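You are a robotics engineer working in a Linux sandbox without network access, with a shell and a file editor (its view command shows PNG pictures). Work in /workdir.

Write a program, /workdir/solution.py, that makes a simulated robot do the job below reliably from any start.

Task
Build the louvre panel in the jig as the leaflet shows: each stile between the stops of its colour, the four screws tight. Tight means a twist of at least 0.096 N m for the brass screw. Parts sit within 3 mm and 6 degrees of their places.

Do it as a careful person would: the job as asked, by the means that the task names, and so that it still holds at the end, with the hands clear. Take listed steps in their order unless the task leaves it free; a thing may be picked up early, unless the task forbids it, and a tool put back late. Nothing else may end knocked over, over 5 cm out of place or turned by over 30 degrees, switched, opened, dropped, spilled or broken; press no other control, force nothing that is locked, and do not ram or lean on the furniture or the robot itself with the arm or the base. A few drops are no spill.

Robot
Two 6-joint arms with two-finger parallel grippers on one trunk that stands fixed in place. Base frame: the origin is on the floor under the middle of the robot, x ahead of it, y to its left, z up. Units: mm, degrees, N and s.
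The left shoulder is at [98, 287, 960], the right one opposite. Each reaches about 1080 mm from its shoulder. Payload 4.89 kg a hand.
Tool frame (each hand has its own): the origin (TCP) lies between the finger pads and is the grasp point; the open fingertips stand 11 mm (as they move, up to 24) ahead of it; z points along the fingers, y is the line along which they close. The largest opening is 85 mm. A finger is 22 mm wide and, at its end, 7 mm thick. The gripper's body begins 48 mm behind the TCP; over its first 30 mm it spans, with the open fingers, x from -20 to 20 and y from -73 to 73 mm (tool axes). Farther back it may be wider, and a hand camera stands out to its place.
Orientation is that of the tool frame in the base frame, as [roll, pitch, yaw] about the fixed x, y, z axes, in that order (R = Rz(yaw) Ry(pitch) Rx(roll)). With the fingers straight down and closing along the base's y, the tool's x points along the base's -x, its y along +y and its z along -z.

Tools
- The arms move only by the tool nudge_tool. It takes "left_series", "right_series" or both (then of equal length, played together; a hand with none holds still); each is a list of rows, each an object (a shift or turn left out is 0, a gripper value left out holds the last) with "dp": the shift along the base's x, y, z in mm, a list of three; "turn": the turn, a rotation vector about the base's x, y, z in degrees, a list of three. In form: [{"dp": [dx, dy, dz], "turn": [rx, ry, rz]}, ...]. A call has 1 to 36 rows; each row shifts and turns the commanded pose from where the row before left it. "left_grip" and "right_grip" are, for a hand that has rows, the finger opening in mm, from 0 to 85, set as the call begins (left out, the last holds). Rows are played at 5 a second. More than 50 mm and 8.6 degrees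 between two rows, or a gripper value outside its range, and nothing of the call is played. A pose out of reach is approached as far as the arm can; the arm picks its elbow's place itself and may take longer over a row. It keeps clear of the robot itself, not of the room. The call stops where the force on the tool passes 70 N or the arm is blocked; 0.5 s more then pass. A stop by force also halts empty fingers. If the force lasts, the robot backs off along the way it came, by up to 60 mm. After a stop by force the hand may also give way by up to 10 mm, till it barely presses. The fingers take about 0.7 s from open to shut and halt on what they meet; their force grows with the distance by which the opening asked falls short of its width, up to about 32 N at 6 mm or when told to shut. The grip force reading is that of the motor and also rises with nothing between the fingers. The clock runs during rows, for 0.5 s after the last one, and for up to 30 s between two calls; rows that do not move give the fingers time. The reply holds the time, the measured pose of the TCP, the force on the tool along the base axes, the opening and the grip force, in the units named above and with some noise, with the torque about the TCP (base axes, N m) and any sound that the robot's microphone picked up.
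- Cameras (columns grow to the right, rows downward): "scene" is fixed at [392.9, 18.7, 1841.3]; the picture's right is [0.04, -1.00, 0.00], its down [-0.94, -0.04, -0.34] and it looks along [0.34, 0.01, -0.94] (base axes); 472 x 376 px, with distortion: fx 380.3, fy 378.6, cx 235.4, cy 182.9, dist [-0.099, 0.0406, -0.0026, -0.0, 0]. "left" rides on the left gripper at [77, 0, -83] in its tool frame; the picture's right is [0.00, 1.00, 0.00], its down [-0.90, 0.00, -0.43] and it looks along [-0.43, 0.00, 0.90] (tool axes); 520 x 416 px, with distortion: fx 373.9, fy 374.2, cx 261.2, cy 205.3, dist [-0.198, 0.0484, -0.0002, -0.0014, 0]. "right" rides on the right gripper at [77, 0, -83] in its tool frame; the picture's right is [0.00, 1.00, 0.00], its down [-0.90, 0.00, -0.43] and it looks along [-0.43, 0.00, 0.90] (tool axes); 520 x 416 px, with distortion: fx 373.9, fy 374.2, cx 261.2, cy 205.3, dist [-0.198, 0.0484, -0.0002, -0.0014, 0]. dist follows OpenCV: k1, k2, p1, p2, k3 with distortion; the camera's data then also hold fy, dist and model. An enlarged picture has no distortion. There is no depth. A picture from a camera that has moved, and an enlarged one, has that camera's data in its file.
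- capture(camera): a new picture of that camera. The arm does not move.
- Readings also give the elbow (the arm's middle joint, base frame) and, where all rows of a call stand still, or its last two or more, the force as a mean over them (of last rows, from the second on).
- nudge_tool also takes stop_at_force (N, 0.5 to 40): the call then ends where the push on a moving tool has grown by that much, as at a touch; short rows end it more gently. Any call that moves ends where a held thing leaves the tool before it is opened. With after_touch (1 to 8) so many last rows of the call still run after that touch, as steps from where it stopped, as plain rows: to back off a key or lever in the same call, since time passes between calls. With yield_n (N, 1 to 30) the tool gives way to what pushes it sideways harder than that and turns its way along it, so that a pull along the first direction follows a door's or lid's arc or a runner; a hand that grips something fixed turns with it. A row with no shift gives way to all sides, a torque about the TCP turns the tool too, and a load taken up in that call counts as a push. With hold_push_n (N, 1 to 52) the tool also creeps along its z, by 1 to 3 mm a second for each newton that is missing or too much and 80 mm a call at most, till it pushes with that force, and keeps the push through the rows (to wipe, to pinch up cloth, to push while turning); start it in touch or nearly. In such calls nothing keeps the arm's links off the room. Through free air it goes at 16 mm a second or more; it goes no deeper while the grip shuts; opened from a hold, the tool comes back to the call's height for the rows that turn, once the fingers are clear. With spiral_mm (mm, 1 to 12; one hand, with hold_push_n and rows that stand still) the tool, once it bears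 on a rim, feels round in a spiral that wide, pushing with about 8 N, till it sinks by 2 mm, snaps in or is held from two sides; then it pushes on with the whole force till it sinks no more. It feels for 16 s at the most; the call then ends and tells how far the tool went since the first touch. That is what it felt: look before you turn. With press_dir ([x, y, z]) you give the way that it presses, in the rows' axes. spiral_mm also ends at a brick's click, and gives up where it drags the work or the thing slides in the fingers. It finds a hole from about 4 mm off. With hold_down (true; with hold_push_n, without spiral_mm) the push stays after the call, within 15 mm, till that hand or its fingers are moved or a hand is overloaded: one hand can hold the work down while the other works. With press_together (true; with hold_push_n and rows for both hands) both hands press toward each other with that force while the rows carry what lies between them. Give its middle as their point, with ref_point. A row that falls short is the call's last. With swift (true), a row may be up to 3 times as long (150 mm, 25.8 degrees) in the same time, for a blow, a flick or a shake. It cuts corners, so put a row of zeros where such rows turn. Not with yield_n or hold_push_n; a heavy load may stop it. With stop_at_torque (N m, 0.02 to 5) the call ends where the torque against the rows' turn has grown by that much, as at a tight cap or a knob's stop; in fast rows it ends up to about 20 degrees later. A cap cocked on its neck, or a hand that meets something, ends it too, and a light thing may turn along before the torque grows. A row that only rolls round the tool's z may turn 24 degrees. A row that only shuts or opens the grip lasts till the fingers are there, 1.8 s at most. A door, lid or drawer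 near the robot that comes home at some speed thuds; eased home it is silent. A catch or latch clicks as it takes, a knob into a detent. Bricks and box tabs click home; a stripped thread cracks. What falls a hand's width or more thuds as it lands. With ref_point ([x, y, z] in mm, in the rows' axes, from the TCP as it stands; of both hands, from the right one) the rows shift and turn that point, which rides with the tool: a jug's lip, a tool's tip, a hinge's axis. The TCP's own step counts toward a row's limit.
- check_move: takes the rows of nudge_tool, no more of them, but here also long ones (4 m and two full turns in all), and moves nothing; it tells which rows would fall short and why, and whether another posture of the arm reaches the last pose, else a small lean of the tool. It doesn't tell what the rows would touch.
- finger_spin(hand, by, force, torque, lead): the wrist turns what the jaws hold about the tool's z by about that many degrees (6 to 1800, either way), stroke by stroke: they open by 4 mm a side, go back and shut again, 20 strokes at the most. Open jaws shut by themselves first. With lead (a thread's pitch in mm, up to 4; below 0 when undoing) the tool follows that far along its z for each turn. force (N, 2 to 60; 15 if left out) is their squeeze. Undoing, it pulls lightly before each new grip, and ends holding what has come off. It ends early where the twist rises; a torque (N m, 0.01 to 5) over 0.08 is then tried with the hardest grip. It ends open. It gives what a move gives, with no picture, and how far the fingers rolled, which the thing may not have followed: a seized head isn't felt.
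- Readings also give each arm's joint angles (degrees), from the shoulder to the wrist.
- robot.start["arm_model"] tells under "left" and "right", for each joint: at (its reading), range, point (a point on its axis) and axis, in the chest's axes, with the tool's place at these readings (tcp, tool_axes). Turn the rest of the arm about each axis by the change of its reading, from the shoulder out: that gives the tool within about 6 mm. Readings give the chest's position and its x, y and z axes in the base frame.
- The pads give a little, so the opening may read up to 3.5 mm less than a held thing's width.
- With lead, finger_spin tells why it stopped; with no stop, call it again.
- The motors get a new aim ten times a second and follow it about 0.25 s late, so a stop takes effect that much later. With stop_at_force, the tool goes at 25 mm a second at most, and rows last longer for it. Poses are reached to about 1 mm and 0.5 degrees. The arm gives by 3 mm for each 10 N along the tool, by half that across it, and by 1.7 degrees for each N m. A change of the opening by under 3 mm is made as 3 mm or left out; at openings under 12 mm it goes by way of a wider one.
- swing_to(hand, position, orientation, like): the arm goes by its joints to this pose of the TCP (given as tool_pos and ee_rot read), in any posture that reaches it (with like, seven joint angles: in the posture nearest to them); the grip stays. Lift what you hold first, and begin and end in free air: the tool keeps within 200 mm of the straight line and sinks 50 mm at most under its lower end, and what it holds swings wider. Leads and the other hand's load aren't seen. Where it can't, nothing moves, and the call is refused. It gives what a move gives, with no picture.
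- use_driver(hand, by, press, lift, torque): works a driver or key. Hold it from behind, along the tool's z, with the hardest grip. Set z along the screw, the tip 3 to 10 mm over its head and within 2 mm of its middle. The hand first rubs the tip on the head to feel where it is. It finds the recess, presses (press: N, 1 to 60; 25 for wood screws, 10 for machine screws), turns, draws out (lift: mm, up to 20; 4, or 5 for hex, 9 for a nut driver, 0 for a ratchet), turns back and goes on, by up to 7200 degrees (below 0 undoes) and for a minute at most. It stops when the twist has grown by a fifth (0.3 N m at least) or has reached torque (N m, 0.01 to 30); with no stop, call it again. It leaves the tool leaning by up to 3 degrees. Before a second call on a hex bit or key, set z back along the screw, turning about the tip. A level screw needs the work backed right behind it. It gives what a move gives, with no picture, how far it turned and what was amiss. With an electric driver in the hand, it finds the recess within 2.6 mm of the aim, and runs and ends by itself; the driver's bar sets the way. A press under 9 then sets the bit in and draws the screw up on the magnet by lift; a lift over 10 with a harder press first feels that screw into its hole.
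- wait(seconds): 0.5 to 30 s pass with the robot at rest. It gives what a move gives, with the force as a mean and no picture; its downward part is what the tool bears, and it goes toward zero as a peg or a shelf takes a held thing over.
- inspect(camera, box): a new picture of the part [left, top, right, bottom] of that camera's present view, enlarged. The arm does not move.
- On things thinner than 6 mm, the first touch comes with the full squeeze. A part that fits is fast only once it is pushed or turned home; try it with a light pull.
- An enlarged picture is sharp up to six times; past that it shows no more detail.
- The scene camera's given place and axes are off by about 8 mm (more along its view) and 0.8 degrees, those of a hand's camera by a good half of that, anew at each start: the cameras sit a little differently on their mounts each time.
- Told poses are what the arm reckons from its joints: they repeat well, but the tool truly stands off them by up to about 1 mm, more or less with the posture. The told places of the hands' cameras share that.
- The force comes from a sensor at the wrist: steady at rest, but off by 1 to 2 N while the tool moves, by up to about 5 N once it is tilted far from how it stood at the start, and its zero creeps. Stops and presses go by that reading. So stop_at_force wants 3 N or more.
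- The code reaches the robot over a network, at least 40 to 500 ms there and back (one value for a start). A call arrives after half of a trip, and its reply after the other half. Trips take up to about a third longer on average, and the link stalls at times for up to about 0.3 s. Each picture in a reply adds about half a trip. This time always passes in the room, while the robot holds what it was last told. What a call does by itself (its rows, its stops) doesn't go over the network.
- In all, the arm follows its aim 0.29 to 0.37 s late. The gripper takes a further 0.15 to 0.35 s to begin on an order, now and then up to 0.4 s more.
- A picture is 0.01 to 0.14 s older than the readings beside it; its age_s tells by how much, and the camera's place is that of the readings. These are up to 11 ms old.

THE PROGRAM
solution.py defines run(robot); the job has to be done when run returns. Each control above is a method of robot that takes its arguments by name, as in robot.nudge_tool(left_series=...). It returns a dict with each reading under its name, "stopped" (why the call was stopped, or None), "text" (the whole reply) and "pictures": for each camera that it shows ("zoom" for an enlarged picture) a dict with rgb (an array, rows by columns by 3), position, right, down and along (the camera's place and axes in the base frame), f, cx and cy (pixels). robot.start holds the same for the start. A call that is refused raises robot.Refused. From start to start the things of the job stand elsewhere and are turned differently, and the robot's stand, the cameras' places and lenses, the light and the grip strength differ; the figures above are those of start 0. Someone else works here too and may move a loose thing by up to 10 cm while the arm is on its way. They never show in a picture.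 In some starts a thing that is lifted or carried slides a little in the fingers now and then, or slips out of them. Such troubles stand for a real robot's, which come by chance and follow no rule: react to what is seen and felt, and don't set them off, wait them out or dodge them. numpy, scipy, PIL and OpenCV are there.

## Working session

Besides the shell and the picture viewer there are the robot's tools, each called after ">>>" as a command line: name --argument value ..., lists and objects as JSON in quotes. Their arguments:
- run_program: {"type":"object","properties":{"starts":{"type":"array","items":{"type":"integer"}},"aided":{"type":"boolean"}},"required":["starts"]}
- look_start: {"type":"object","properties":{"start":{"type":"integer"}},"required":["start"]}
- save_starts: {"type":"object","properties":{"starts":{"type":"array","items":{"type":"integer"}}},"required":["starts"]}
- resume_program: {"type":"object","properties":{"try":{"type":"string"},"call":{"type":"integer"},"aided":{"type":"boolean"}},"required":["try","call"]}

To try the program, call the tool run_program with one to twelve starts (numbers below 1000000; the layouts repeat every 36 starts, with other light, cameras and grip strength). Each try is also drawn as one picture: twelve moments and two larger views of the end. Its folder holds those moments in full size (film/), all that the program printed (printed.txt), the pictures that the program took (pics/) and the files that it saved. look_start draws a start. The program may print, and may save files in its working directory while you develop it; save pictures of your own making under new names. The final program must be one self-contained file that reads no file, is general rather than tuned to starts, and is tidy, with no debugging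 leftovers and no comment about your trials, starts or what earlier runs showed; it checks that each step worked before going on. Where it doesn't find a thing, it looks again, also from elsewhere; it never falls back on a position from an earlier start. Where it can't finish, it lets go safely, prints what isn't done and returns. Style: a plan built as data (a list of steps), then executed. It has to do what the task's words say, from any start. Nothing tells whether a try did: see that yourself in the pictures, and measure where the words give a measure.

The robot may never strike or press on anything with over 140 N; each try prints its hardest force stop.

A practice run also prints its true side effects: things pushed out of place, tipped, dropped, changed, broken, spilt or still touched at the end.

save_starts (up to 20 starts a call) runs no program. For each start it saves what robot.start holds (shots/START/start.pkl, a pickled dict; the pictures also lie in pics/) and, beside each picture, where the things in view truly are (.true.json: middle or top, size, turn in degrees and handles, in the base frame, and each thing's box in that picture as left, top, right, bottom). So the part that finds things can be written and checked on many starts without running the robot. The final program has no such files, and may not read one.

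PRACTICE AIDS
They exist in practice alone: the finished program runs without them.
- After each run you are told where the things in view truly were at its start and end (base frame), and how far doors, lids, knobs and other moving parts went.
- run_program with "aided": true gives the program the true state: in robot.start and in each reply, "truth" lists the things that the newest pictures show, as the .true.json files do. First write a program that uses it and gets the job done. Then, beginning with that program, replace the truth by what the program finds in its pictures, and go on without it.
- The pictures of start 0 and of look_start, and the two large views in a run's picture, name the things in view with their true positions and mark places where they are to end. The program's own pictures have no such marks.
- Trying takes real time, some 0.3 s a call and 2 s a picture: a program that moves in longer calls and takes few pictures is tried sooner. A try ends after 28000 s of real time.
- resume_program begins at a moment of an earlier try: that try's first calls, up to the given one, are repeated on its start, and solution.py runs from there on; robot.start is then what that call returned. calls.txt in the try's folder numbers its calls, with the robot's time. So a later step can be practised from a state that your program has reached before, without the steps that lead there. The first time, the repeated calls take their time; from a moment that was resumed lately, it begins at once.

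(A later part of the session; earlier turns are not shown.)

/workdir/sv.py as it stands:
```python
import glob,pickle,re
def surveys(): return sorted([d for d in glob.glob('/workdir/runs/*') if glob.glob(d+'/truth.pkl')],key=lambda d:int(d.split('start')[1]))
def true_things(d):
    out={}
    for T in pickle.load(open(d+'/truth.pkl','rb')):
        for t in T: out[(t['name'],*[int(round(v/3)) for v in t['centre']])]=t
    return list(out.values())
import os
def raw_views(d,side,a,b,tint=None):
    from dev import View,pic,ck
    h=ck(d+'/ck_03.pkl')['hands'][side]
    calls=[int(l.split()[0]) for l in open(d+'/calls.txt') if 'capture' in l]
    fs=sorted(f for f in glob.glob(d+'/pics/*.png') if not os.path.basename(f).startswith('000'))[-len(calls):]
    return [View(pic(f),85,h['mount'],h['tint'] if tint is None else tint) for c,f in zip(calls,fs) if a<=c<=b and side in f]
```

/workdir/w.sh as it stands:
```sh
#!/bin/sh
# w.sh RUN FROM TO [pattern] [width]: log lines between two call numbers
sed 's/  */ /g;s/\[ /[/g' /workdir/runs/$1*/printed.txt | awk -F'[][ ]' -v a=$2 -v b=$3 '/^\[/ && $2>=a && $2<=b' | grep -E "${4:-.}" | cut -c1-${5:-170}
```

```bash
cd /workdir && for s in 111 114 124 125 127 129 133 140 141; do echo == $s; grep -E 'TROUBLE|FAILED|Error|LEANT|STOP|SUNK|ALL DONE' runs/048_start$s/printed.txt | sed 's/None None//;s/; the commanded.*//' | cut -c1-130; done; ./w.sh 048_start130 40 360 . 150 | grep -v found
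```

```text
== 111
[650 1243] TROUBLE stand screw 4 in its hole no free way for the left hand 
[787 1513] SUNK screw 1 True 786.72
[817 1571] SUNK screw 2 True 786.96
[846 1626] SUNK screw 3 True 786.94
[874 1680] SUNK screw 4 True 787.09
[898 1732] ALL DONE
== 114
[143 253] TROUBLE fit the left rail the fingers did not close on the rail 1 
[717 1312] SUNK screw 1 True 787.05
[746 1368] SUNK screw 2 True 787.17
[776 1423] SUNK screw 3 True 786.86
[803 1476] SUNK screw 4 True 787.12
[827 1524] ALL DONE
== 124
[81 161] STOP nudge_tool stopped in row 16 (right hand): the held thing left the tool
[83 163] TROUBLE lay the red stile the red stile has slipped out of the right hand 
[146 292] STOP nudge_tool stopped in row 3 (right hand): the held thing left the tool
[148 294] TROUBLE lay the blue stile the blue stile has slipped out of the right hand 
[193 375] TROUBLE lay the blue stile the blue stile cannot be brought to its place as it is held 
[206 395] TROUBLE lay the blue stile the blue stile cannot be brought to its place as it is held 
[219 418] TROUBLE lay the blue stile the blue stile cannot be brought to its place as it is held 
[232 439] TROUBLE lay the blue stile the blue stile cannot be brought to its place as it is held 
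[311 621] STOP nudge_tool stopped in row 22 (right hand): the held thing left the tool
[313 622] TROUBLE fit the left rail the rail 1 has slipped out of the right hand 
[964 1968] SUNK screw 1 True 787.00
[992 2027] SUNK screw 2 True 787.12
[1020 2085] SUNK screw 3 True 786.61
[1051 2146] SUNK screw 4 True 787.00
[1075 2201] ALL DONE
== 125
[748 1378] SUNK screw 1 True 787.52
[776 1434] SUNK screw 2 True 787.18
[806 1490] SUNK screw 3 True 787.58
[834 1546] SUNK screw 4 True 787.29
[854 1580] TROUBLE put the driver back the driver does not go into its place 
[868 1608] ALL DONE
== 127
[161 327] TROUBLE fit the left rail the rail 1 cannot be brought to its place as it is held 
[760 1585] SUNK screw 1 True 786.87
[790 1648] SUNK screw 2 True 786.93
[817 1705] SUNK screw 3 True 787.03
[847 1765] SUNK screw 4 True 786.81
[870 1820] ALL DONE
== 129
[790 1573] SUNK screw 1 True 787.41
[822 1638] SUNK screw 2 True 787.40
[851 1698] SUNK screw 3 True 787.39
[878 1754] SUNK screw 4 True 787.33
[900 1804] ALL DONE
== 133
[508 964] TROUBLE slide in slat 6 the slat is not home 
[759 1407] SUNK screw 1 True 786.64
[790 1464] SUNK screw 2 True 786.91
[817 1518] SUNK screw 3 True 786.90
[846 1574] SUNK screw 4 True 786.93
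[873 1631] ALL DONE
== 140
[103 197] TROUBLE lay the red stile the red stile does not show where it was 
[882 1740] SUNK screw 1 True 787.54
[913 1806] SUNK screw 2 True 787.44
[940 1865] SUNK screw 3 True 787.41
[969 1927] SUNK screw 4 True 787.55
[993 1980] ALL DONE
== 141
[777 1499] TROUBLE stand screw 4 in its hole the screw 4 does not show where it was 
[868 1678] SUNK screw 1 True 787.41
[898 1741] SUNK screw 2 True 787.55
[926 1800] SUNK screw 3 True 787.44
[955 1860] SUNK screw 4 True 787.39
[978 1912] ALL DONE
[46 84] leaflet 0.98 <[1008.8 8.4 740. ] r[0. 0. -2.]>
[47 86] DONE 0 find the jig tries 0 cpu 4.46
[57 101] tool block 0.88 <[844.5 419.5 740. ] r[0. 0. -2.1]>
[58 107] DONE 1 find the slats, screws and tools tries 0 cpu 9.15
[71 136] refit bead 2 0.89 0.78 <[801.9 -167.6 755.8] r[-0.1 1.4 -0.7]> [1.73 0.51 -0.48 -0.07 1.51 0.29]
[80 150] grasp bead 2 2.71 30.00 40.00 <[2.2 0. 21.9] r[180. -8. 180.]>
[84 160] refit bead 2 0.89 0.27 <[801.6 -167.9 756.3] r[0.2 -1.4 178.9]> [-0.34 -0.28 0.52 -0.01 -0.03 -0.4 ]
[87 168] gripped 30.10 [0.22 -0.33 0.37] [0.26 0.19 -0.55 0.05 -0.17 -0.09]
[92 181] set down bead 2 [-0.3 0.5 1.4] <[757.2 -579.3 765.4] r[180. -8.2 -75. ]> [0.12 1.09 2.35 0.43 0.22 0.23]
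[95 186] DONE 2 clear the jig tries 0 cpu 17.15
[98 194] refit red stile 0.77 0.77 <[771.8 -312.3 757.9] r[-0. -0.2 3.6]> [-1.05 -0.04 0.25 -0.03 -0.01 0.01]
[98 194] grasp red stile 0.00 30.00 40.00 <[-0. 0. 16.7] r[180. 0. 180.]>
[102 202] refit red stile 0.95 0.89 <[772.4 -312.3 758.2] r[-0. -0.1 3.6]> [0.66 -0.03 0.24 -0. -0.08 0.01]
[107 212] gripped 30.10 [-0.07 -0.13 0.78] [-0.21 -0.52 -0.1 -0.3 -0.02 -0.3 ]
[110 219] SOUND thud
[110 219] STOP nudge_tool stopped in row 20 (right hand): the held thing left the tool; the commanded pose is now the measured one
[112 221] TROUBLE lay the red stile the red stile has slipped out of the right hand None None
[134 263] fallen 0.73 <[696. -100.7 770. ] r[0. 0. 90.]> 0.59 77.33 124.40 154.15 152.63
[134 263] fallen 0.69 <[689. -107.7 791. ] r[0. 9.4 90. ]> 0.40 -76.50 -84.51 -80.88 -52.37
[134 263] fallen 0.63 <[689. -100.7 792. ] r[0. -9.8 95. ]> 0.36 -69.30 -100.55 -68.42 -36.76
[134 263] fallen 0.61 <[689. -79.7 792.5] r[0. -10.1 90. ]> 0.39 -75.49 -124.13 -68.46 -48.82
[134 263] fallen 0.61 <[689. -135.7 794.2] r[0. 10.8 90. ]> 0.38 -72.02 -71.33 -24.61 -14.25
[134 263] fallen 0.67 <[689. -107.7 788. ] r[90. 9.4 90. ]> 0.44 -10.75 -2.03 -43.01 -73.32
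[134 263] fallen 0.61 <[689. -86.7 788. ] r[90. -9.4 90. ]> 0.45 -32.57 -17.58 -30.83 -113.14
[134 263] fallen 0.59 <[689. -135.7 791.2] r[90. 10.8 90. ]> 0.47 -29.14 6.85 -39.99 -105.47
[134 263] fallen 0.58 <[682. -121.7 792.6] r[90. 11.4 85. ]> 0.47 -18.08 -12.62 -43.36 -107.69
[134 263] fallen 0.51 <[682. -114.7 808.5] r[90. 0.2 90. ]> 0.48 -13.42 22.01 -44.94 -81.49
[134 263] HUNT red stile [689. -100.74 770. ] <[688.5 -109.7 772.3] r[179.1 0. 90. ]>
[137 274] refit red stile 0.86 0.55 <[689. -109.4 771.3] r[179.3 0. 90. ]> [0.59 0.23 -1.05 -0.01 0.17 0.02]
[146 286] grasp red stile 0.00 30.00 40.00 <[-0. -0. -31.7] r[0. 0. 180.]>
[150 295] refit red stile 0.82 0.33 <[689. -109.8 770.8] r[179.3 0. 90. ]> [-0.08 -0.37 -0.48 -0.03 0. 0. ]
[153 302] gripped 30.40 [-0.22 -0.28 0.62] [0.62 0.18 -0.58 0.24 -0.31 -0.11]
[158 315] set down red stile [0.6 -1.3 -0.1] <[736.4 -99.9 796.6] r[-133.2 0.2 -89.9]> [1.34 0.94 0.85 0.04 -0.19 0.07]
[178 352] fallen 0.98 <[746.5 -85.2 770. ] r[0. 0. 90.]> 0.48 -12.84 -20.39 8.08 65.47
[178 352] fallen 0.88 <[739.5 -106.2 770. ] r[0. 0. 90.]> 0.52 10.19 -62.00 28.63 10.59
[178 352] fallen 0.84 <[739.5 -64.2 770. ] r[0. 0. 90.]> 0.47 -20.94 1.96 25.29 59.11
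[178 352] fallen 0.79 <[746.5 -120.2 770. ] r[0. 0. 95.]> 0.50 3.82 27.43 23.91 59.02
[178 352] fallen 0.76 <[753.5 -99.2 770. ] r[0. 0. 95.]> 0.49 5.84 -42.36 40.01 -7.02
[178 352] fallen 0.96 <[746.5 -85.2 767. ] r[90. 0. 90.]> 0.65 126.76 123.95 67.21 90.62
[178 352] fallen 0.85 <[739.5 -106.2 767. ] r[90. 0. 90.]> 0.61 87.14 88.22 85.95 55.93
[178 352] fallen 0.82 <[739.5 -64.2 767. ] r[90. 0. 90.]> 0.69 108.27 106.49 80.32 88.16
[178 352] fallen 0.77 <[746.5 -120.2 767. ] r[90. -0. 95.]> 0.72 118.69 98.29 75.64 101.57
[178 352] fallen 0.75 <[753.5 -99.2 767. ] r[90. -0. 95.]> 0.70 90.51 124.46 102.30 125.73
[178 352] HUNT red stile [760.46 -99.16 770. ] <[748.7 -86.9 766.8] r[71.6 0.8 90.1]>
[181 364] refit red stile 0.66 0.41 <[746.5 -88.9 767.2] r[71.6 0.3 90.2]> [-2.17 -2.02 0.47 0.51 -0.04 0.19]
[190 376] grasp red stile 0.00 36.00 46.00 <[-0. 28.1 -0. ] r[-90. 0. 180.]>
[194 384] refit red stile 0.52 0.34 <[747.1 -87.6 768.3] r[71.6 0.6 90. ]> [0.57 1.29 1.04 -0.37 0.02 -0.22]
[195 384] TROUBLE lay the red stile the red stile does not show where it was None None
[217 427] fallen 0.98 <[746.5 -88.9 770. ] r[0. 0. 90.]> 0.48 -13.47 17.32 24.49 62.90
[217 427] fallen 0.87 <[739.5 -109.9 770. ] r[0. 0. 90.]> 0.46 -22.17 43.36 34.96 52.09
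[217 427] fallen 0.86 <[739.5 -67.9 770. ] r[0. 0. 90.]> 0.42 -42.97 24.10 34.65 55.46
[217 427] fallen 0.77 <[746.5 -123.9 770. ] r[0. 0. 95.]> 0.45 -5.19 2.17 7.81 48.37
[217 427] fallen 0.76 <[753.5 -102.9 770. ] r[0. 0. 95.]> 0.49 -1.54 -32.30 46.22 -8.78
[217 427] fallen 0.97 <[746.5 -88.9 767. ] r[90. 0. 90.]> 0.77 150.25 176.22 187.77 290.93
[217 427] fallen 0.85 <[739.5 -109.9 767. ] r[90. 0. 90.]> 0.76 159.37 120.90 143.33 177.05
[217 427] fallen 0.85 <[739.5 -67.9 767. ] r[90. 0. 90.]> 0.76 166.83 143.66 134.12 106.92
[217 427] fallen 0.75 <[746.5 -130.9 767. ] r[90. 0. 90.]> 0.69 105.82 115.78 79.32 84.90
[217 427] fallen 0.75 <[753.5 -102.9 767. ] r[90. -0. 95.]> 0.75 156.69 123.77 143.19 177.85
[217 427] HUNT red stile [746.49 -88.91 770. ] <[744.4 -90.3 767.4] r[90.2 1. -89.4]>
[220 438] refit red stile 0.89 0.79 <[744.4 -90.4 766.9] r[90.2 1.3 -89.5]> [0.02 -0.12 -0.44 0.31 0.02 -0.04]
[229 451] grasp red stile 1.80 36.00 46.00 <[-21.6 28.1 -0. ] r[-90. 0. 180.]>
[233 460] refit red stile 1.00 1.00 <[744. -90.6 767.4] r[90.2 0.6 -89.6]> [-0.41 -0.23 0.5 -0.66 0. -0.19]
[236 468] gripped 36.00 [0.17 0.05 0.83] [0.66 0.12 0.48 -0.14 -0.18 -0.25]
[237 470] STOP nudge_tool stopped in row 3 (right hand): the held thing left the tool; the commanded pose is now the measured one
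[239 471] TROUBLE lay the red stile the red stile has slipped out of the right hand None None
[261 512] fallen 0.98 <[745.8 -89.4 770. ] r[0. 0. 90.]> 0.50 -5.47 -42.01 19.74 58.35
[261 512] fallen 0.86 <[752.8 -68.4 770. ] r[0. 0. 90.]> 0.47 -17.87 -41.09 34.89 61.55
[261 512] fallen 0.85 <[738.8 -110.4 770. ] r[0. 0. 90.]> 0.58 12.39 -51.12 17.95 -31.64
[261 512] fallen 0.81 <[738.8 -75.4 770. ] r[0. 0. 95.]> 0.51 18.44 -24.31 25.03 -0.23
[261 512] fallen 0.80 <[738.8 -75.4 770. ] r[0. 0. 85.]> 0.53 -19.74 -41.48 76.13 -22.42
[261 512] fallen 0.97 <[745.8 -89.4 767. ] r[90. 0. 90.]> 0.76 187.21 225.09 200.83 287.12
[261 512] fallen 0.84 <[752.8 -68.4 767. ] r[90. 0. 90.]> 0.78 189.03 152.51 152.05 169.09
[261 512] fallen 0.82 <[745.8 -117.4 767. ] r[90. 0. 90.]> 0.74 142.66 145.30 111.56 168.80
[261 512] fallen 0.78 <[752.8 -103.4 767. ] r[90. -0. 95.]> 0.77 189.46 197.51 171.90 186.87
[261 512] fallen 0.77 <[738.8 -75.4 767. ] r[90. -0. 95.]> 0.78 188.31 155.18 153.83 169.08
[261 512] HUNT red stile [745.77 -89.45 770. ] <[745.5 -89.4 767.5] r[90.2 1. -89.7]>
[264 523] refit red stile 0.89 0.79 <[745.3 -89.5 767.1] r[90.2 1.3 -89.8]> [-0.17 -0.03 -0.4 0.31 -0.01 -0.1 ]
[273 536] grasp red stile 1.80 36.00 46.00 <[-21.6 28.1 -0. ] r[-90. 0. 180.]>
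[277 544] refit red stile 1.00 1.00 <[744.9 -89.5 767.5] r[90.2 0.7 -89.9]> [-0.34 -0. 0.46 -0.59 -0. -0.11]
[282 554] gripped 36.00 [0.23 -0.07 0.47] [0.69 0.01 0.98 0.33 0.18 -0.03]
[287 566] set down red stile [-0.5 0.6 2.5] <[680.3 -423.5 779. ] r[-122.8 -0.2 89.7]> [0.32 -0.74 4.96 -0.08 -0.19 0.12]
[307 602] fallen 0.96 <[642.2 -445.9 758. ] r[0. 0. 90.]> 0.56 56.05 96.60 101.47 70.50
[307 602] fallen 0.86 <[635.2 -431.9 758. ] r[0. 0. 95.]> 0.57 48.40 92.74 103.08 71.44
[307 602] fallen 0.84 <[635.2 -459.9 758. ] r[0. 0. 95.]> 0.58 48.90 51.94 92.81 63.53
[307 602] fallen 0.80 <[642.2 -417.9 758. ] r[0. 0. 90.]> 0.54 23.71 56.70 83.93 47.61
[307 602] fallen 0.79 <[642.2 -473.9 758. ] r[0. 0. 90.]> 0.51 18.57 41.13 70.34 26.20
[307 602] fallen 0.93 <[642.2 -445.9 755. ] r[90. 0. 90.]> 0.82 221.02 246.34 199.91 348.26
[307 602] fallen 0.82 <[635.2 -431.9 755. ] r[90. -0. 95.]> 0.78 191.75 205.91 173.20 178.22
[307 602] fallen 0.81 <[642.2 -466.9 755. ] r[90. -0. 95.]> 0.73 161.61 196.62 164.88 217.88
[307 602] fallen 0.79 <[642.2 -417.9 755. ] r[90. 0. 90.]> 0.74 153.55 171.53 120.27 196.36
[307 602] fallen 0.68 <[635.2 -403.9 755. ] r[90. -0. 95.]> 0.75 163.64 158.94 122.11 132.38
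[307 602] HUNT red stile [656.2 -445.87 770. ] <[639.4 -445.8 755.1] r[90.2 0.9 -88.1]>
[310 612] refit red stile 0.94 0.87 <[639.4 -446. 755.3] r[90.2 1.2 -88.1]> [-0.05 -0.2 0.17 0.21 -0.04 0. ]
[319 627] grasp red stile 0.00 36.00 46.00 <[-0. 28.1 -0. ] r[-90. 0. 180.]>
[323 635] refit red stile 0.99 0.97 <[638.8 -446.3 755.3] r[90.2 0.5 -88.2]> [-0.59 -0.25 -0.01 -0.66 -0.02 -0.1 ]
[327 643] gripped 36.00 [0.29 0.19 0.72] [0.35 -0.48 -0.3 -0.3 0.23 -0.09]
[330 646] TROUBLE lay the red stile the red stile cannot be brought to its place as it is held None None
[344 669] TROUBLE lay the red stile the red stile cannot be brought to its place as it is held None None
[358 693] TROUBLE lay the red stile the red stile cannot be brought to its place as it is held None None
[358 693] FAILED 3 lay the red stile
```

```bash
cd /workdir && cat dev.py | head -70; cat sv2.py; ./w.sh 048_start130 287 360 'found' 120;  ./w.sh 048_start124 146 300 'found|HUNT|grasp|set down|TROUB|gripped' 130
```

```text
import glob,pickle,os,sys,time,json
for f in sorted(glob.glob('/workdir/src/[0-4]*.py')): exec(compile(open(f).read(),f,'exec'))
from PIL import Image
np.set_printoptions(precision=2,suppress=True,linewidth=200)
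def draw(view,things,scale=1,gamma=1,others=(),im=None):
    if im is None:
        im=cv2.resize((255*np.clip(view.rgb/255,0,1)**gamma).astype(np.uint8),None,fx=scale,fy=scale,interpolation=cv2.INTER_CUBIC)
    for shape,T in things:
        m,h=shape.pieces(apply(inverse(T),view.pose[:3,3]));m=apply(T,m);h=h@T[:3,:3].T
        if not len(m): continue
        k=view.sees(m,[o for o in others if o[1] is not T],shape)
        for a,b in zip(view.project((m-.5*h)[k]),view.project((m+.5*h)[k])):
            cv2.line(im,tuple(np.round(((a+.5)*scale-.5)*16).astype(int)),tuple(np.round(((b+.5)*scale-.5)*16).astype(int)),(0,255,255),1,cv2.LINE_AA,4)
    return im
def save(ims,cols,name='/workdir/pics/s.png',scale=1):
    h=max(i.shape[0] for i in ims);w=max(i.shape[1] for i in ims)
    W=np.zeros(((len(ims)+cols-1)//cols*h,cols*w,3),np.uint8)
    for k,i in enumerate(ims):
        if i.ndim==2: i=np.dstack([i]*3)
        W[k//cols*h:k//cols*h+i.shape[0],k%cols*w:k%cols*w+i.shape[1]]=np.clip(i,0,255)
    if scale!=1: W=cv2.resize(W,None,fx=scale,fy=scale,interpolation=cv2.INTER_AREA)
    Image.fromarray(W).save(name)
def label(im,t):
    im=np.ascontiguousarray(np.clip(im,0,255).astype(np.uint8))
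    cv2.putText(im,str(t),(4,16),0,.5,(0,0,0),3);cv2.putText(im,str(t),(4,16),0,.5,(255,255,0),1);return im
def edge_offsets(shape,pairs,width=2.5):
    "pairs: (view,T,others). per-edge offset perpendicular to the edge, in the shape's frame"
    A={};
    for v,T,o in pairs:
        t=Trace(v,shape,T,o,6)
        if not len(t.points): continue
        J=slopes(lambda d:t.predict(T@shift(*d)),3);f,w=t.match(np.zeros(len(J)),width)
        for e,j,a,b in zip(t.owners,J,f,w): A.setdefault(e,[]).append((*j,a,b))
    out={}
    for e,r in sorted(A.items()):
        r=np.array(r);J=r[:,:3];d=np.zeros(3)
        for c in(4,2,1,1):
            w=r[:,4]/(1+((r[:,3]-J@d)/c)**2)
            N=J.T@(J*w[:,None])+np.eye(3)*2;d=np.linalg.solve(N,J.T@(w*r[:,3]))
        out[e]=(d,len(r),w.mean())
    return out
def param_fit(build,p0,T0,stations,others=(),iters=4,free=(1,1,1,.01,.01,1),cam=(.5,.5,.5,.08,.08,.08),width=3):
    "stations: list of lists of views sharing one camera pose"
    names=list(p0);p=np.array([p0[k] for k in names],float);n=len(p);T=T0.copy();ns=len(stations)
    dc=np.zeros((ns,6));base=[[v.pose.copy() for v in st] for st in stations]
    for it in range(iters):
        S=build(**dict(zip(names,p)));E=S.edges
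        dE=[(build(**dict(zip(names,p+d*.05))).edges-E)/.05 for d in np.eye(n)]
        rows=[];F=[];W=[]
        for k,st in enumerate(stations):
            for v,b in zip(st,base[k]):
                v.pose=nudged(b,dc[k]);t=Trace(v,S,T,others,8)
                if not len(t.points): continue
                a,bb=E[t.owners,0],E[t.owners,1];fr=(np.sum((t.points-a)*(bb-a),1)/np.sum((bb-a)**2,1))[:,None]
                Jo=slopes(lambda d:t.predict(nudged(T,d)),6);Jc=slopes(lambda d:t.predict(T,nudged(v.pose,d)),6)
                J=np.zeros((len(Jo),n+6+6*ns));J[:,n:n+6]=Jo;J[:,n+6+6*k:n+12+6*k]=Jc
                for i,e in enumerate(dE): J[:,i]=np.sum(Jo[:,:3]*(e[t.owners,0]*(1-fr)+e[t.owners,1]*fr),1)
                f,w=t.match(np.zeros(len(J)),width if it<2 else 1.5);rows.append(J);F.append(f);W.append(w)
        J=np.vstack(rows);F=np.concatenate(F);W=np.concatenate(W);sig=np.r_[np.full(n,2.),free,np.tile(cam,ns)];d=np.zeros(len(sig));cur=np.r_[np.zeros(n+6),dc.ravel()]
        for c in(3,2,1,1):
            w=W/(1+((F-J@d)/c)**2);N=J.T@(J*w[:,None])+np.diag(sig**-2);d=np.linalg.solve(N,J.T@(w*F)-cur/sig**2)
        p+=d[:n];T=nudged(T,d[n:n+6]);dc+=d[n+6:].reshape(ns,6)
    sd=np.sqrt(np.diag(np.linalg.inv(N)))
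    print(' '.join('%s=%.2f(%.2f)'%x for x in zip(names,p,sd)),'| pose',T[:3,3],round(yaw_of(T),2),'res',np.median(abs(F-J@d)).round(2))
    return dict(zip(names,p)),T
def load(run):
    D=pickle.load(open(glob.glob('/workdir/runs/%s*/d.pkl'%run)[0] if not os.path.exists(run) else run,'rb'))
    return {d['side'][0]+d['tag']:d for d in D}
def mkview(d,mount=np.eye(4),tint=(1,1,1)):
    return View(d['pic'],d['gap'],mount,tint)
exec(open('/workdir/th.py').read().split('import copy')[0])
import json
from PIL import Image
from sv import surveys,true_things
def pic(path):
    j=json.load(open(path[:-4]+'.json'));j['rgb']=np.array(Image.open(path).convert('RGB'));return j
def replay(d,quiet=True):
    "redo the survey's vision on its saved pictures; returns the shop and the views by call number"
    global note,keep
    keep=lambda *a,**k:None
    if quiet: note=lambda *a:None
    shop=shifted(d+'/ck_01.pkl',0,0)
    calls=[int(l.split()[0]) for l in open(d+'/calls.txt') if 'capture' in l]
    fs=sorted(f for f in glob.glob(d+'/pics/*.png') if not os.path.basename(f).startswith('000'))[-len(calls):]
    V={}
    for h,first in((shop.right,len(calls)-21),(shop.left,len(calls)-16)):
        h.tint=tint_from(View(pic(fs[first]),85,h.mount,np.ones(3)),h.jig)
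        V.update({k-len(calls)+22:View(pic(f),85,h.mount,h.tint) for k,f in enumerate(fs) if h.side in f})
    queue=[V[k] for k in range(13,19)]
    for h in(shop.left,shop.right): h.look_at=lambda *a,**k:queue.pop(0)
    shop.survey_supplies();shop.survey_woodwork()
    for h in(shop.left,shop.right): del h.look_at
    return shop,V
NEED=WOODWORK+SLATS+['comb','screw block','driver','tool block']
def check(d):
    shop,V=replay(d);P=shop.world.poses;tt=true_things(d);bad=[]
    pickle.dump(({k:named(v) for k,v in shop.world.shapes.items()},P),open(d+'/redo.pkl','wb'))
    for k in NEED:
        if k not in P: bad.append(k);continue
        key={'driver':'electric cross screwdriver','comb':'slat comb','slat':'louvre slat'}.get(k.split()[0],k)
        ts=[t for t in tt if t['name']==key]
        if len(ts)>=(6 if 'louvre' in key else 1):
            t=min(ts,key=lambda t:np.hypot(*(P[k][:2,3]-t['centre'][:2])));e=np.hypot(*(P[k][:2,3]-t['centre'][:2]));a=(yaw_of(P[k])-t['yaw']+90)%180-90
            if e>4 or(abs(a)>3 and 'louvre' not in key): bad.append((k,round(e),round(a)))
    return d[-2:],bad
def world(d):
    shop=shifted(d+'/ck_03.pkl',0,0);S,P=pickle.load(open(d+'/redo.pkl','rb'))
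    shop.world.poses=P;shop.world.shapes={k:unnamed(v) for k,v in S.items()};shop.world.lost={};return shop
def pmap(f,items):
    import multiprocessing as mp
    with mp.get_context('fork').Pool(min(8,os.cpu_count())) as p: return p.map(f,items,1)
def built(d):
    "fake shop with the panel built"
    shop=world(d);W=shop.world;j=shop.right.jig
    for n in SLATS: W.drop(n)
    for n,s,T in(('red stile',STILE['red'],flat(-90,0,18,-90)),('blue stile',STILE['blue'],flat(90,0,18,90)),('rail 1',RAIL,flat(0,120,18,0)),('rail 2',RAIL,flat(0,-120,18,0)),('bead 1',BEAD,flat(90,0,40,90)),('bead 2',BEAD,flat(-90,0,40,-90))): W.put(n,s,j@T)
    for n,y in zip(SLATS,range(80,-81,-32)): W.put(n,SLAT,j@shift(0,y,19)@turn(x=45))
    shop.seated=set(WOODWORK+SLATS);shop.park(shop.right);shop.park(shop.left)
    return shop
def quiet():
    global note,keep
    note=keep=lambda *a,**k:None
def by(n): return [d for d in surveys() if d.endswith('start%d'%n)][0]
def culprit(hand,G,gap,skip=('bench',)):
    q=joints_for(hand.side,G);groups=hand.balls(q,gap,hand.load);best=(99,'','')
    for n,T in hand.world.poses.items():
        if n in skip: continue
        for part,(p,r) in zip(('hand','arm'),groups):
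            best=min(best,(float(gaps_to(p,r,[(hand.world.shapes[n],T)])[0]),n,part))
    return best
[298 584] found blue stile <[845.2 -381.5 758.3] r[0.1 0.2 179.9]>
[298 584] found rail 1 <[706.8 -710.4 756.1] r[-0.3 0. 85.4]>
[298 584] found rail 2 <[875.1 -640.4 757.3] r[-0.6 -0. 109.9]>
[298 584] found bead 1 <[922.2 -490.2 752.4] r[0.1 3.2 4.5]>
[298 584] found bead 2 <[759.1 -577.8 746.2] r[0.4 -1. 105. ]>
[148 294] TROUBLE lay the blue stile the blue stile has slipped out of the right hand None None
[160 313] found rail 1 <[882.8 -454.3 758.7] r[0.2 -0. 178.8]>
[160 313] found rail 2 <[804.1 -576.8 757. ] r[-0.1 0.1 115.6]>
[160 313] found bead 1 <[783. -350.3 754.9] r[0.1 -0. 2.9]>
[160 313] found bead 2 <[780. -288.6 754.8] r[-0.2 -0. 2.9]>
[169 330] HUNT blue stile [818.89 -227.85 770. ] <[823.6 -193.7 756.8] r[89.6 -0.8 179.7]>
[181 355] grasp blue stile 0.00 36.00 46.00 <[0. 28.1 -0. ] r[90. -0. -0.]>
[190 372] gripped 36.00 [0.15 -0.23 0.58] [-0.57 -0.42 0.64 -0.03 -0.04 0.24]
[193 375] TROUBLE lay the blue stile the blue stile cannot be brought to its place as it is held None None
[206 395] TROUBLE lay the blue stile the blue stile cannot be brought to its place as it is held None None
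[219 418] TROUBLE lay the blue stile the blue stile cannot be brought to its place as it is held None None
[232 439] TROUBLE lay the blue stile the blue stile cannot be brought to its place as it is held None None
[247 476] set down blue stile [0.4 2.1 3.3] <[768.2 -186.7 778.9] r[122.8 0. 15. ]> [0.26 -0.2 2.95 0.17 -0.28 -0.27]
[258 497] found blue stile <[771.4 -199.8 758.4] r[0.2 -0.1 14.1]>
[258 497] found rail 1 <[883.3 -454.5 758.2] r[0.1 0. 178.8]>
[258 497] found rail 2 <[804.3 -576.7 757.6] r[-0.1 0. 115.6]>
[258 497] found bead 1 <[783.5 -350.4 754.6] r[0. -0. 2.9]>
[258 497] found bead 2 <[780.4 -288.6 754.7] r[-0.2 0.2 2.9]>
[267 514] HUNT blue stile [771.43 -199.84 770. ] <[771.6 -200. 759. ] r[0. 0.2 14.1]>
[270 527] grasp blue stile 2.00 30.00 40.00 <[-4.3 0. 18.8] r[180. 16. 180.]>
[277 543] gripped 30.00 [-0.47 0.22 1.98] [-0.47 0.04 -0.02 0. 0. 0.14]
[300 590] grasp rail 1 1.00 30.00 40.00 <[2.2 0. 18. ] r[180. -8. 180.]>
```

```bash
cd /workdir && cat th.py | head -40; sed -n 1,237p src/20_shapes.py | grep -n -A22 'def stile_shape\|^RAIL\|^JIG' | head -90
```

```text
import glob,pickle
for f in sorted(glob.glob('/workdir/src/*.py')): exec(compile(open(f).read(),f,'exec'))
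exec(open('/workdir/devlib.py').read())
class R:
    start={f'{s}_{k}':v for s in('left','right') for k,v in dict(tool_pos=[500,0,1000],ee_rot=[180,0,180],finger_gap=85,ft_force=[0,0,0],torque=[0,0,0]).items()}
def fake(shop):
    for r in(shop.left,shop.right):
        def play(poses,grip=None,r=r,**k):
            r.aim=r.pose=poses[-1]
            if grip is not None: r.gap=grip
            return False
        r.play=play;r.look=lambda r=r:print('   look',r.side,pp(r.pose),joints_for(r.side,r.pose)[0].round())
def shifted(path,dx,dy):
  shop=Shop(R());restore(shop,path);fake(shop)
  S=shift(dx,dy)
  for k in shop.world.poses:
    if k!='bench': shop.world.poses[k]=S@shop.world.poses[k]
  for h in(shop.left,shop.right): h.jig=S@h.jig
  return shop
import copy
for dx,dy in((0,0),(50,-150),(50,0),(0,-150)):
  shop=shifted('/workdir/runs/025_start0/ck_19.pkl',dx,dy);L=shop.left;r=shop.right;print('==',dx,dy)
  options = [(abs(lean - 46) / 4, 42.0, turn(z=flip) @ shift(z=-24) @ turn(y=-lean) @ FINGERS_DOWN) for flip in (0, 180) for lean in (42, 46, 50, 54)]
  T=shop.world.poses['driver'];L.look_at(apply(T, (0, 0, -30)), 200, heading("left", T[:3, 3]), 35)
  w,o,g=choose_grasp(L,'driver',options,[above(seat, 2) for seat in driver_seats(shop, SCREWS[0])],50.)
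  L.travel(above(T@g,50),o);L.load=DRIVER,inverse(g);L.held='driver';L.gap=42;shop.world.drop('driver');L.line(above(L.aim,36))
  for name in SCREWS:
   try:
    shop.park(r)
    way=best_seat(L,[above(seat,2) for seat in driver_seats(shop,name)],20.)
    L.travel(above(driver_seats(shop,name)[way],16)@inverse(L.load[1]))
    [r.look_at(apply(shop.world.poses[name], (0, 0, 22)), 200, yaw, 50, (0, -15, 15)) for yaw in (25, 95)]
    L.line(above(L.aim,-28));print('   room',r.room([r.pose]))
    hold_bead(shop,name);r.line(above(r.aim,24));shop.park(r);L.line(above(L.aim,32))
   except Trouble as t: print(t)
  guess=flat(*T[:2,3],810,0);L.look_at(guess[:3, 3], 230, heading("left", guess[:3, 3]), 45);L.travel(above(T@g,85))
115:def stile_shape(side):
116-    """The teeth face +y. The grooves run down toward -x if side is 1, toward +x if it is -1."""
117-    edges = rectangle((-135, 135), (-15, 15), -18)
118-    edges += [((-135, -15, 18), (135, -15, 18))]
119-    for s in (-1, 1):
120-        edges += [((135 * s, -15, 18), (135 * s, 15, 18))]
121-        edges += [((135 * s, y, -18), (135 * s, y, 18)) for y in (-15, 15)]
122-        edges += rectangle((105 * s, 133 * s), (-14, 3), 18) + circle(HOLE_X * s, HOLE_Y, 18, 2.65)
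123-        edges += [((x * s, 5, 16.7), (x * s, 15, 16.7)) for x in (113.8, 126.2)]
124-        edges += [((x * s, 15, -14), (x * s, 15, 16.7)) for x in (113.8, 126.2)]
125-        edges += [((113.8 * s, 5, 18), (126.2 * s, 5, 18))]
126-    mouths = np.arange(-64, 97, 32.0)
127-    for x in mouths:
128-        edges += [(((x - 6.5) * side, 5, 17), ((x - 6.5) * side, 15, 17)),
129-                  (((x - 6) * side, 5, 18), ((x + 2) * side, 5, 18)),
130-                  (((x - 7) * side, 15, 17), ((x - 30) * side, 15, -6))]
131-    for a, b in zip([-112.5, *(mouths + 6)], [*(mouths - 7.5), 112.5]):
132-        edges += [((a * side, 15, 18), (b * side, 15, 18))]
133-    return Shape(edges, [around(270, 30, 36)])
134-
135-
136-def rail_shape():
137-    body = around(149, 30, 36)
--
233:RAIL, BEAD, SLAT, JIG = rail_shape(), bead_shape(), slat_shape(), jig_shape()
234-COMB, DRIVER, SCREW_BLOCK, TOOL_BLOCK = comb_shape(), driver_shape(), plain_block(190, 32, 15), plain_block(190, 70, 70)
235-SCREW = Turned([(1.8, -12), (2.4, -11), (2.4, 8.1), (4.65, 8.15), (4.65, 10.7), (3.7, 12)], 2.5)
236-TIP = Turned([(0.7, 0), (2.9, 6), (3, 60)], 4.0)  # the driver's bit
237-HOLE = ring(3)  # in a bead
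```

```bash
cd /workdir && ./w.sh 048_start128 660 730 . 150 | grep -v found; echo; ./w.sh 048_start109 735 920 . 150 | grep -vE 'found|tool block'
```

```text
[661 1224] load 8.80 0.96 0.73 [-0.07 0.02 -0.21 -1.19 0.45 -0.01]
[664 1228] screw down 0 0 [-0.7 0.4 1.3] [-0.47 -0.1 8.77 -0.11 -0.18 0.17]
[667 1231] load 8.80 1.00 1.00 [-0.03 0.05 -0.16 -0.55 -0.4 -0. ]
[671 1236] screw down -1 0 [-0.6 0.6 1.3] [-0.14 0.13 8.79 0.41 0.37 0.15]
[674 1239] load 8.80 1.00 1.00 [-0.04 0.01 -0.14 -0.48 -0.66 -0. ]
[676 1244] screw down 1 0 [-0.3 0.5 0.5] [0.65 0.08 -0.49 -0.07 -0.29 0.25]
[680 1249] STANDS screw 3 0.73 1.00 [-0.32 -0.55 -0. ] 0.08
[681 1250] DONE 17 stand screw 3 in its hole tries 0 cpu 35.61
[684 1253] hole 1.00 0.24 [0.56 0.24 0. ]
[687 1257] refit screw block 1.00 1.00 <[956.8 199.9 740. ] r[-0. -0. 77.6]> [-0.05 -0.06 0. 0. -0. 0.01]
[687 1257] standing [0.28 0.53 0.16 0.13]
[690 1260] loose [0.69 0.69 1052. 270. 743. ] [0.82 0.23 1036. 274. 743. ] [0. 0. 850. 1. 755.] [0. 0. 884. 0. 755.] [0. 0. 868. 1. 755.]
[693 1265] lying [0.93 1035. 274. 743. ] [0.6 1052. 267. 743. ] [0.41 1024. 279. 743. ]
[693 1265] grasp screw 4 100.00
[693 1265] grasp screw 4 14
[693 1265] grasp screw 4 13.40 24.00 34.00 <[-21.9 -8.1 -1.1] r[77.2 -22.7 135. ]>
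[697 1275] refit screw 4 0.94 0.82 <[1033.4 273.7 743.1] r[-7.5 83. -30. ]> [-1.45 -0.08 -0.15 -0.03 0.02 0.26]
[702 1283] gripped 4.00 [-0.48 3.22 1.94] [-0.56 0.89 0.32 0.42 0.04 0.23]
[707 1295] set down screw 4 [0.3 3.3 0.8] <[883.6 171.5 765.3] r[180. -44.3 65. ]> [0.57 0.1 -0.6 -0.26 0.04 -0.07]
[713 1309] lying [0.99 889. 186. 743. ]
[713 1309] grasp screw 4 100.00
[713 1309] grasp screw 4 2.59 9.00 19.00 <[-21.5 0. 11.3] r[0. 85. 0.]>
[717 1316] refit screw 4 0.97 0.96 <[889.8 185.9 743.3] r[8.3 83. 75. ]> [1.14 0.25 0.07 0.02 0.06 -0.51]
[722 1325] gripped 8.80 [0.01 1.77 0.17] [-0.41 0.26 0.03 -0.2 -0.15 0.08]
[725 1327] TROUBLE stand screw 4 in its hole no free way for the left hand None None
[729 1339] TROUBLE stand screw 4 in its hole no free way for the left hand None None

[735 1432] load 8.90 0.99 0.97 [0.03 -0.03 0.01 -0.2 0.02 0. ]
[737 1436] screw down -2 0 [-2.6 0. -0.2] [0. -0.27 9.04 -0.2 0.07 0.2 ]
[740 1439] load 8.90 0.96 0.87 [0.01 -0. 0.02 -0.07 0.16 -0. ]
[744 1445] screw down 2 0 [-2.5 -0.2 0.2] [-0.16 0.2 9.08 0.16 0.08 0.22]
[747 1447] load 8.90 1.00 1.00 [0.01 0. -0.01 0.01 0.1 0. ]
[749 1453] screw down 1 1 [-1.9 2.1 -0.1] [1.01 0.55 -0.21 0.25 0.2 0.28]
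[753 1457] STANDS screw 2 1.00 1.00 [1.29 0.24 0.94] 0.39
[754 1459] DONE 16 stand screw 2 in its hole tries 0 cpu 45.80
[757 1464] hole 1.00 0.31 [-0.26 1.29 -0. ]
[760 1471] refit screw block 1.00 1.00 <[1024.3 184.5 740. ] r[-0. 0. 103.7]> [-0.26 -0.13 0. -0. -0. 0.02]
[760 1471] standing [0.44 0.42 0.4 0.42]
[763 1474] loose [1. 1. 950. 79. 743.] [1. 1. 926. 235. 743.] [0.49 0.39 931. 78. 743. ] [0.45 0.4 910. 226. 743. ] [0. 0. 887. 1. 755.]
[766 1481] lying [0.97 949. 80. 743. ] [0.33 966. 80. 744. ]
[766 1481] grasp screw 3 100.00
[766 1481] grasp screw 3 14
[766 1481] grasp screw 3 20
[766 1481] SWEEP -2.11 <[962.2 77.7 765.3] r[-151.6 -15.4 -84.9]> [-0.97 0.26 0. ]
[775 1506] lying [0.9 940. 79. 744. ]
[775 1506] grasp screw 3 100.00
[775 1506] grasp screw 3 14
[775 1506] grasp screw 3 12.47 24.00 34.00 <[-22.6 -3.1 2.8] r[-96.7 1.9 -74.1]>
[779 1520] refit screw 3 0.74 0.70 <[940.2 77.8 743.5] r[1.1 83. -180. ]> [0.44 -1.67 -0.05 -0.18 -0. -1.5 ]
[784 1528] gripped 34.00 [-1.6 0.1 -0.3] [-0.39 0.01 5.52 -0.06 0. 0.23]
[787 1531] TROUBLE stand screw 3 in its hole the fingers did not close on the screw 3 None None
[794 1546] STANDS screw 3 0.05 0.00 [-0.14 0.49 0.05] 0.16
[794 1546] hole 1.00 0.29 [-0.24 1.4 0. ]
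[806 1569] lying [0.94 940. 79. 744. ]
[806 1569] grasp screw 3 100.00
[806 1569] grasp screw 3 14
[806 1569] grasp screw 3 20
[806 1569] SWEEP -0.14 <[957.2 75.6 765.8] r[-162.5 -9.8 -82.7]> [-0.97 0.26 0. ]
[815 1592] lying [1. 940. 79. 743.]
[815 1592] grasp screw 3 100.00
[815 1592] grasp screw 3 14
[815 1592] grasp screw 3 20
[815 1592] SWEEP -0.33 <[957.5 75.7 765.8] r[-162.5 -9.8 -82.7]> [-0.97 0.26 0. ]
[824 1614] lying [1. 940. 80. 743.]
[824 1614] grasp screw 3 100.00
[824 1614] grasp screw 3 14
[824 1614] grasp screw 3 20
[824 1614] SWEEP -0.42 <[957.3 75.9 765.8] r[-162.5 -9.8 -82.7]> [-0.97 0.26 0. ]
[833 1638] lying [0.99 940. 80. 743. ]
[833 1638] grasp screw 3 100.00
[833 1638] grasp screw 3 14
[833 1638] grasp screw 3 20
[833 1638] SWEEP -0.60 <[957.4 76.1 765.8] r[-162.5 -9.8 -82.7]> [-0.97 0.26 0. ]
[842 1662] lying [0.99 940. 80. 743. ]
[842 1662] grasp screw 3 100.00
[842 1662] grasp screw 3 14
[842 1662] grasp screw 3 20
[842 1662] SWEEP -0.41 <[957.3 75.9 765.8] r[-162.5 -9.8 -82.7]> [-0.97 0.26 0. ]
[851 1685] lying [1. 940. 80. 743.]
[852 1685] TROUBLE stand screw 3 in its hole the screw does not lie where it can be taken None None
[858 1694] STANDS screw 3 0.31 0.00 [-1.64 -0.07 0.04] 0.49
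[858 1694] hole 1.00 0.30 [-0.14 1.24 0. ]
[870 1718] lying [1. 940. 80. 743.]
[870 1718] grasp screw 3 100.00
[870 1718] grasp screw 3 14
[870 1718] grasp screw 3 20
[870 1718] SWEEP -0.43 <[957.3 75.9 765.8] r[-162.5 -9.8 -82.7]> [-0.97 0.26 0. ]
[879 1741] lying [1. 940. 80. 743.]
[879 1741] grasp screw 3 100.00
[879 1741] grasp screw 3 14
[879 1741] grasp screw 3 20
[879 1741] SWEEP -0.61 <[957.3 76.1 765.8] r[-162.5 -9.8 -82.7]> [-0.97 0.26 0. ]
[888 1764] lying [0.99 940. 80. 743. ]
[888 1764] grasp screw 3 100.00
[888 1764] grasp screw 3 14
[888 1764] grasp screw 3 20
[888 1764] SWEEP -0.49 <[957.5 75.9 765.8] r[-162.5 -9.8 -82.7]> [-0.97 0.26 0. ]
[897 1787] lying [1. 940. 79. 743.]
[897 1787] grasp screw 3 100.00
[897 1787] grasp screw 3 14
[897 1787] grasp screw 3 20
[897 1787] SWEEP -0.26 <[957.2 75.7 765.8] r[-162.5 -9.8 -82.7]> [-0.97 0.26 0. ]
[906 1811] lying [1. 940. 80. 743.]
[906 1811] grasp screw 3 100.00
[906 1811] grasp screw 3 14
[906 1811] grasp screw 3 20
[906 1811] SWEEP -0.46 <[957.3 75.9 765.8] r[-162.5 -9.8 -82.7]> [-0.97 0.26 0. ]
[915 1834] lying [1. 940. 80. 743.]
[916 1834] TROUBLE stand screw 3 in its hole the screw does not lie where it can be taken None None
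```

```bash
cd /workdir && cat show.py; ls runs/048_start109 | grep -E '^v0(76|77|80|81)'; python3 show.py 2 1 '048_start109/v0763*' '048_start109/v0766*' '048_start109/v0779*' '048_start109/v0815*'; sed -n '/^\[80[7-9]\]\|^\[81[0-3]\]/p' runs/048_start109/replies.txt | cut -c1-330
```

```text
from dev import *
fs=sorted(f for a in sys.argv[3:] for f in glob.glob('runs/'+a))
save([label(kept(f).rgb if f.endswith('pkl') else np.array(Image.open(f).convert('RGB')),os.path.basename(f)[:-4]) for f in fs],int(sys.argv[1]),scale=float(sys.argv[2]))
v0760_block_100.pkl
v0763_survey_101.pkl
v0766_lying_102.pkl
v0775_lying_103.pkl
v0779_hover_screw_3_104.pkl
v0800_survey_106.pkl
v0800_survey_107.pkl
v0806_lying_108.pkl
v0815_lying_109.pkl
[807] {'left_series': 3, 'left_grip': 0.0} | clock: 1578.5 ; left_tool_pos: [902.9, 107.6, 816.9] ; left_ee_rot: [180.0, -7.6, -51.2] ; left_ft_force: [-1.8, -0.3, -1.1] ; left_mean force: [-1.65, -0.23, -0.91] ; left_torque: [0.03, -0.27, 0.04] ; left_finger_gap: 0.0 ; left_gripper_force: 14.9 ; left_joint angles: [10.4, 64.1, 
[808] {'left_series': 7, 'left_grip': 0.0} | clock: 1580.8 ; left_tool_pos: [956.8, 75.3, 790.4] ; left_ee_rot: [-162.7, -10.0, -82.7] ; left_ft_force: [-2.2, -0.2, -1.2] ; left_torque: [-0.01, -0.3, 0.03] ; left_finger_gap: 0.0 ; left_gripper_force: 14.5 ; left_joint angles: [12.2, 70.4, 0.0, 37.2, 127.3, 86.7, 111.5] ; left_el
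[809] {'left_series': 6, 'stop_at_force': 5.0} | clock: 1582.8 ; left_tool_pos: [957.1, 75.6, 770.5] ; left_ee_rot: [-162.6, -10.1, -82.7] ; left_ft_force: [-0.8, 0.7, 0.4] ; left_torque: [-0.08, -0.2, -0.02] ; left_finger_gap: 0.0 ; left_gripper_force: 14.6 ; left_joint angles: [12.1, 71.7, 0.0, 37.4, 128.9, 86.7, 111.6] ; left
[810] {'left_series': 7, 'stop_at_force': 3.0} | clock: 1584.2 ; left_tool_pos: [957.2, 75.7, 769.7] ; left_ee_rot: [-162.7, -10.0, -82.7] ; left_ft_force: [-2.1, -0.3, -0.9] ; left_torque: [0.02, -0.29, 0.04] ; left_finger_gap: 0.0 ; left_gripper_force: 14.1 ; left_joint angles: [12.1, 71.8, 0.0, 37.4, 128.9, 86.7, 111.6] ; lef
[811] {'left_series': 26, 'stop_at_force': 8.0} | clock: 1586.1 ; left_tool_pos: [951.3, 77.4, 771.0] ; left_ee_rot: [-162.6, -10.1, -82.6] ; left_ft_force: [-0.5, -0.5, -1.7] ; left_torque: [0.01, -0.23, 0.02] ; left_finger_gap: 0.0 ; left_gripper_force: 14.4 ; left_joint angles: [12.1, 70.4, 0.0, 40.1, 130.3, 86.7, 111.6] ; le
[812] {'left_series': 4} | clock: 1587.8 ; left_tool_pos: [951.0, 76.6, 794.9] ; left_ee_rot: [-162.7, -10.1, -82.6] ; left_ft_force: [-1.6, -0.1, -2.0] ; left_torque: [-0.01, -0.28, 0.01] ; left_finger_gap: 0.0 ; left_gripper_force: 15.0 ; left_joint angles: [12.2, 68.8, 0.0, 39.7, 128.2, 86.7, 111.6] ; left_elbow: [445.8, 330.
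[813] {'left_series': 7, 'left_grip': 85.0} | clock: 1590.3 ; left_tool_pos: [888.2, 114.8, 812.2] ; left_ee_rot: [-179.9, -15.5, -51.3] ; left_ft_force: [-1.4, -0.5, -1.0] ; left_torque: [0.03, -0.2, 0.02] ; left_finger_gap: 85.1 ; left_gripper_force: 0.0 ; left_joint angles: [8.6, 58.1, 0.0, 55.9, 125.6, 79.7, 138.4] ; left_el
```

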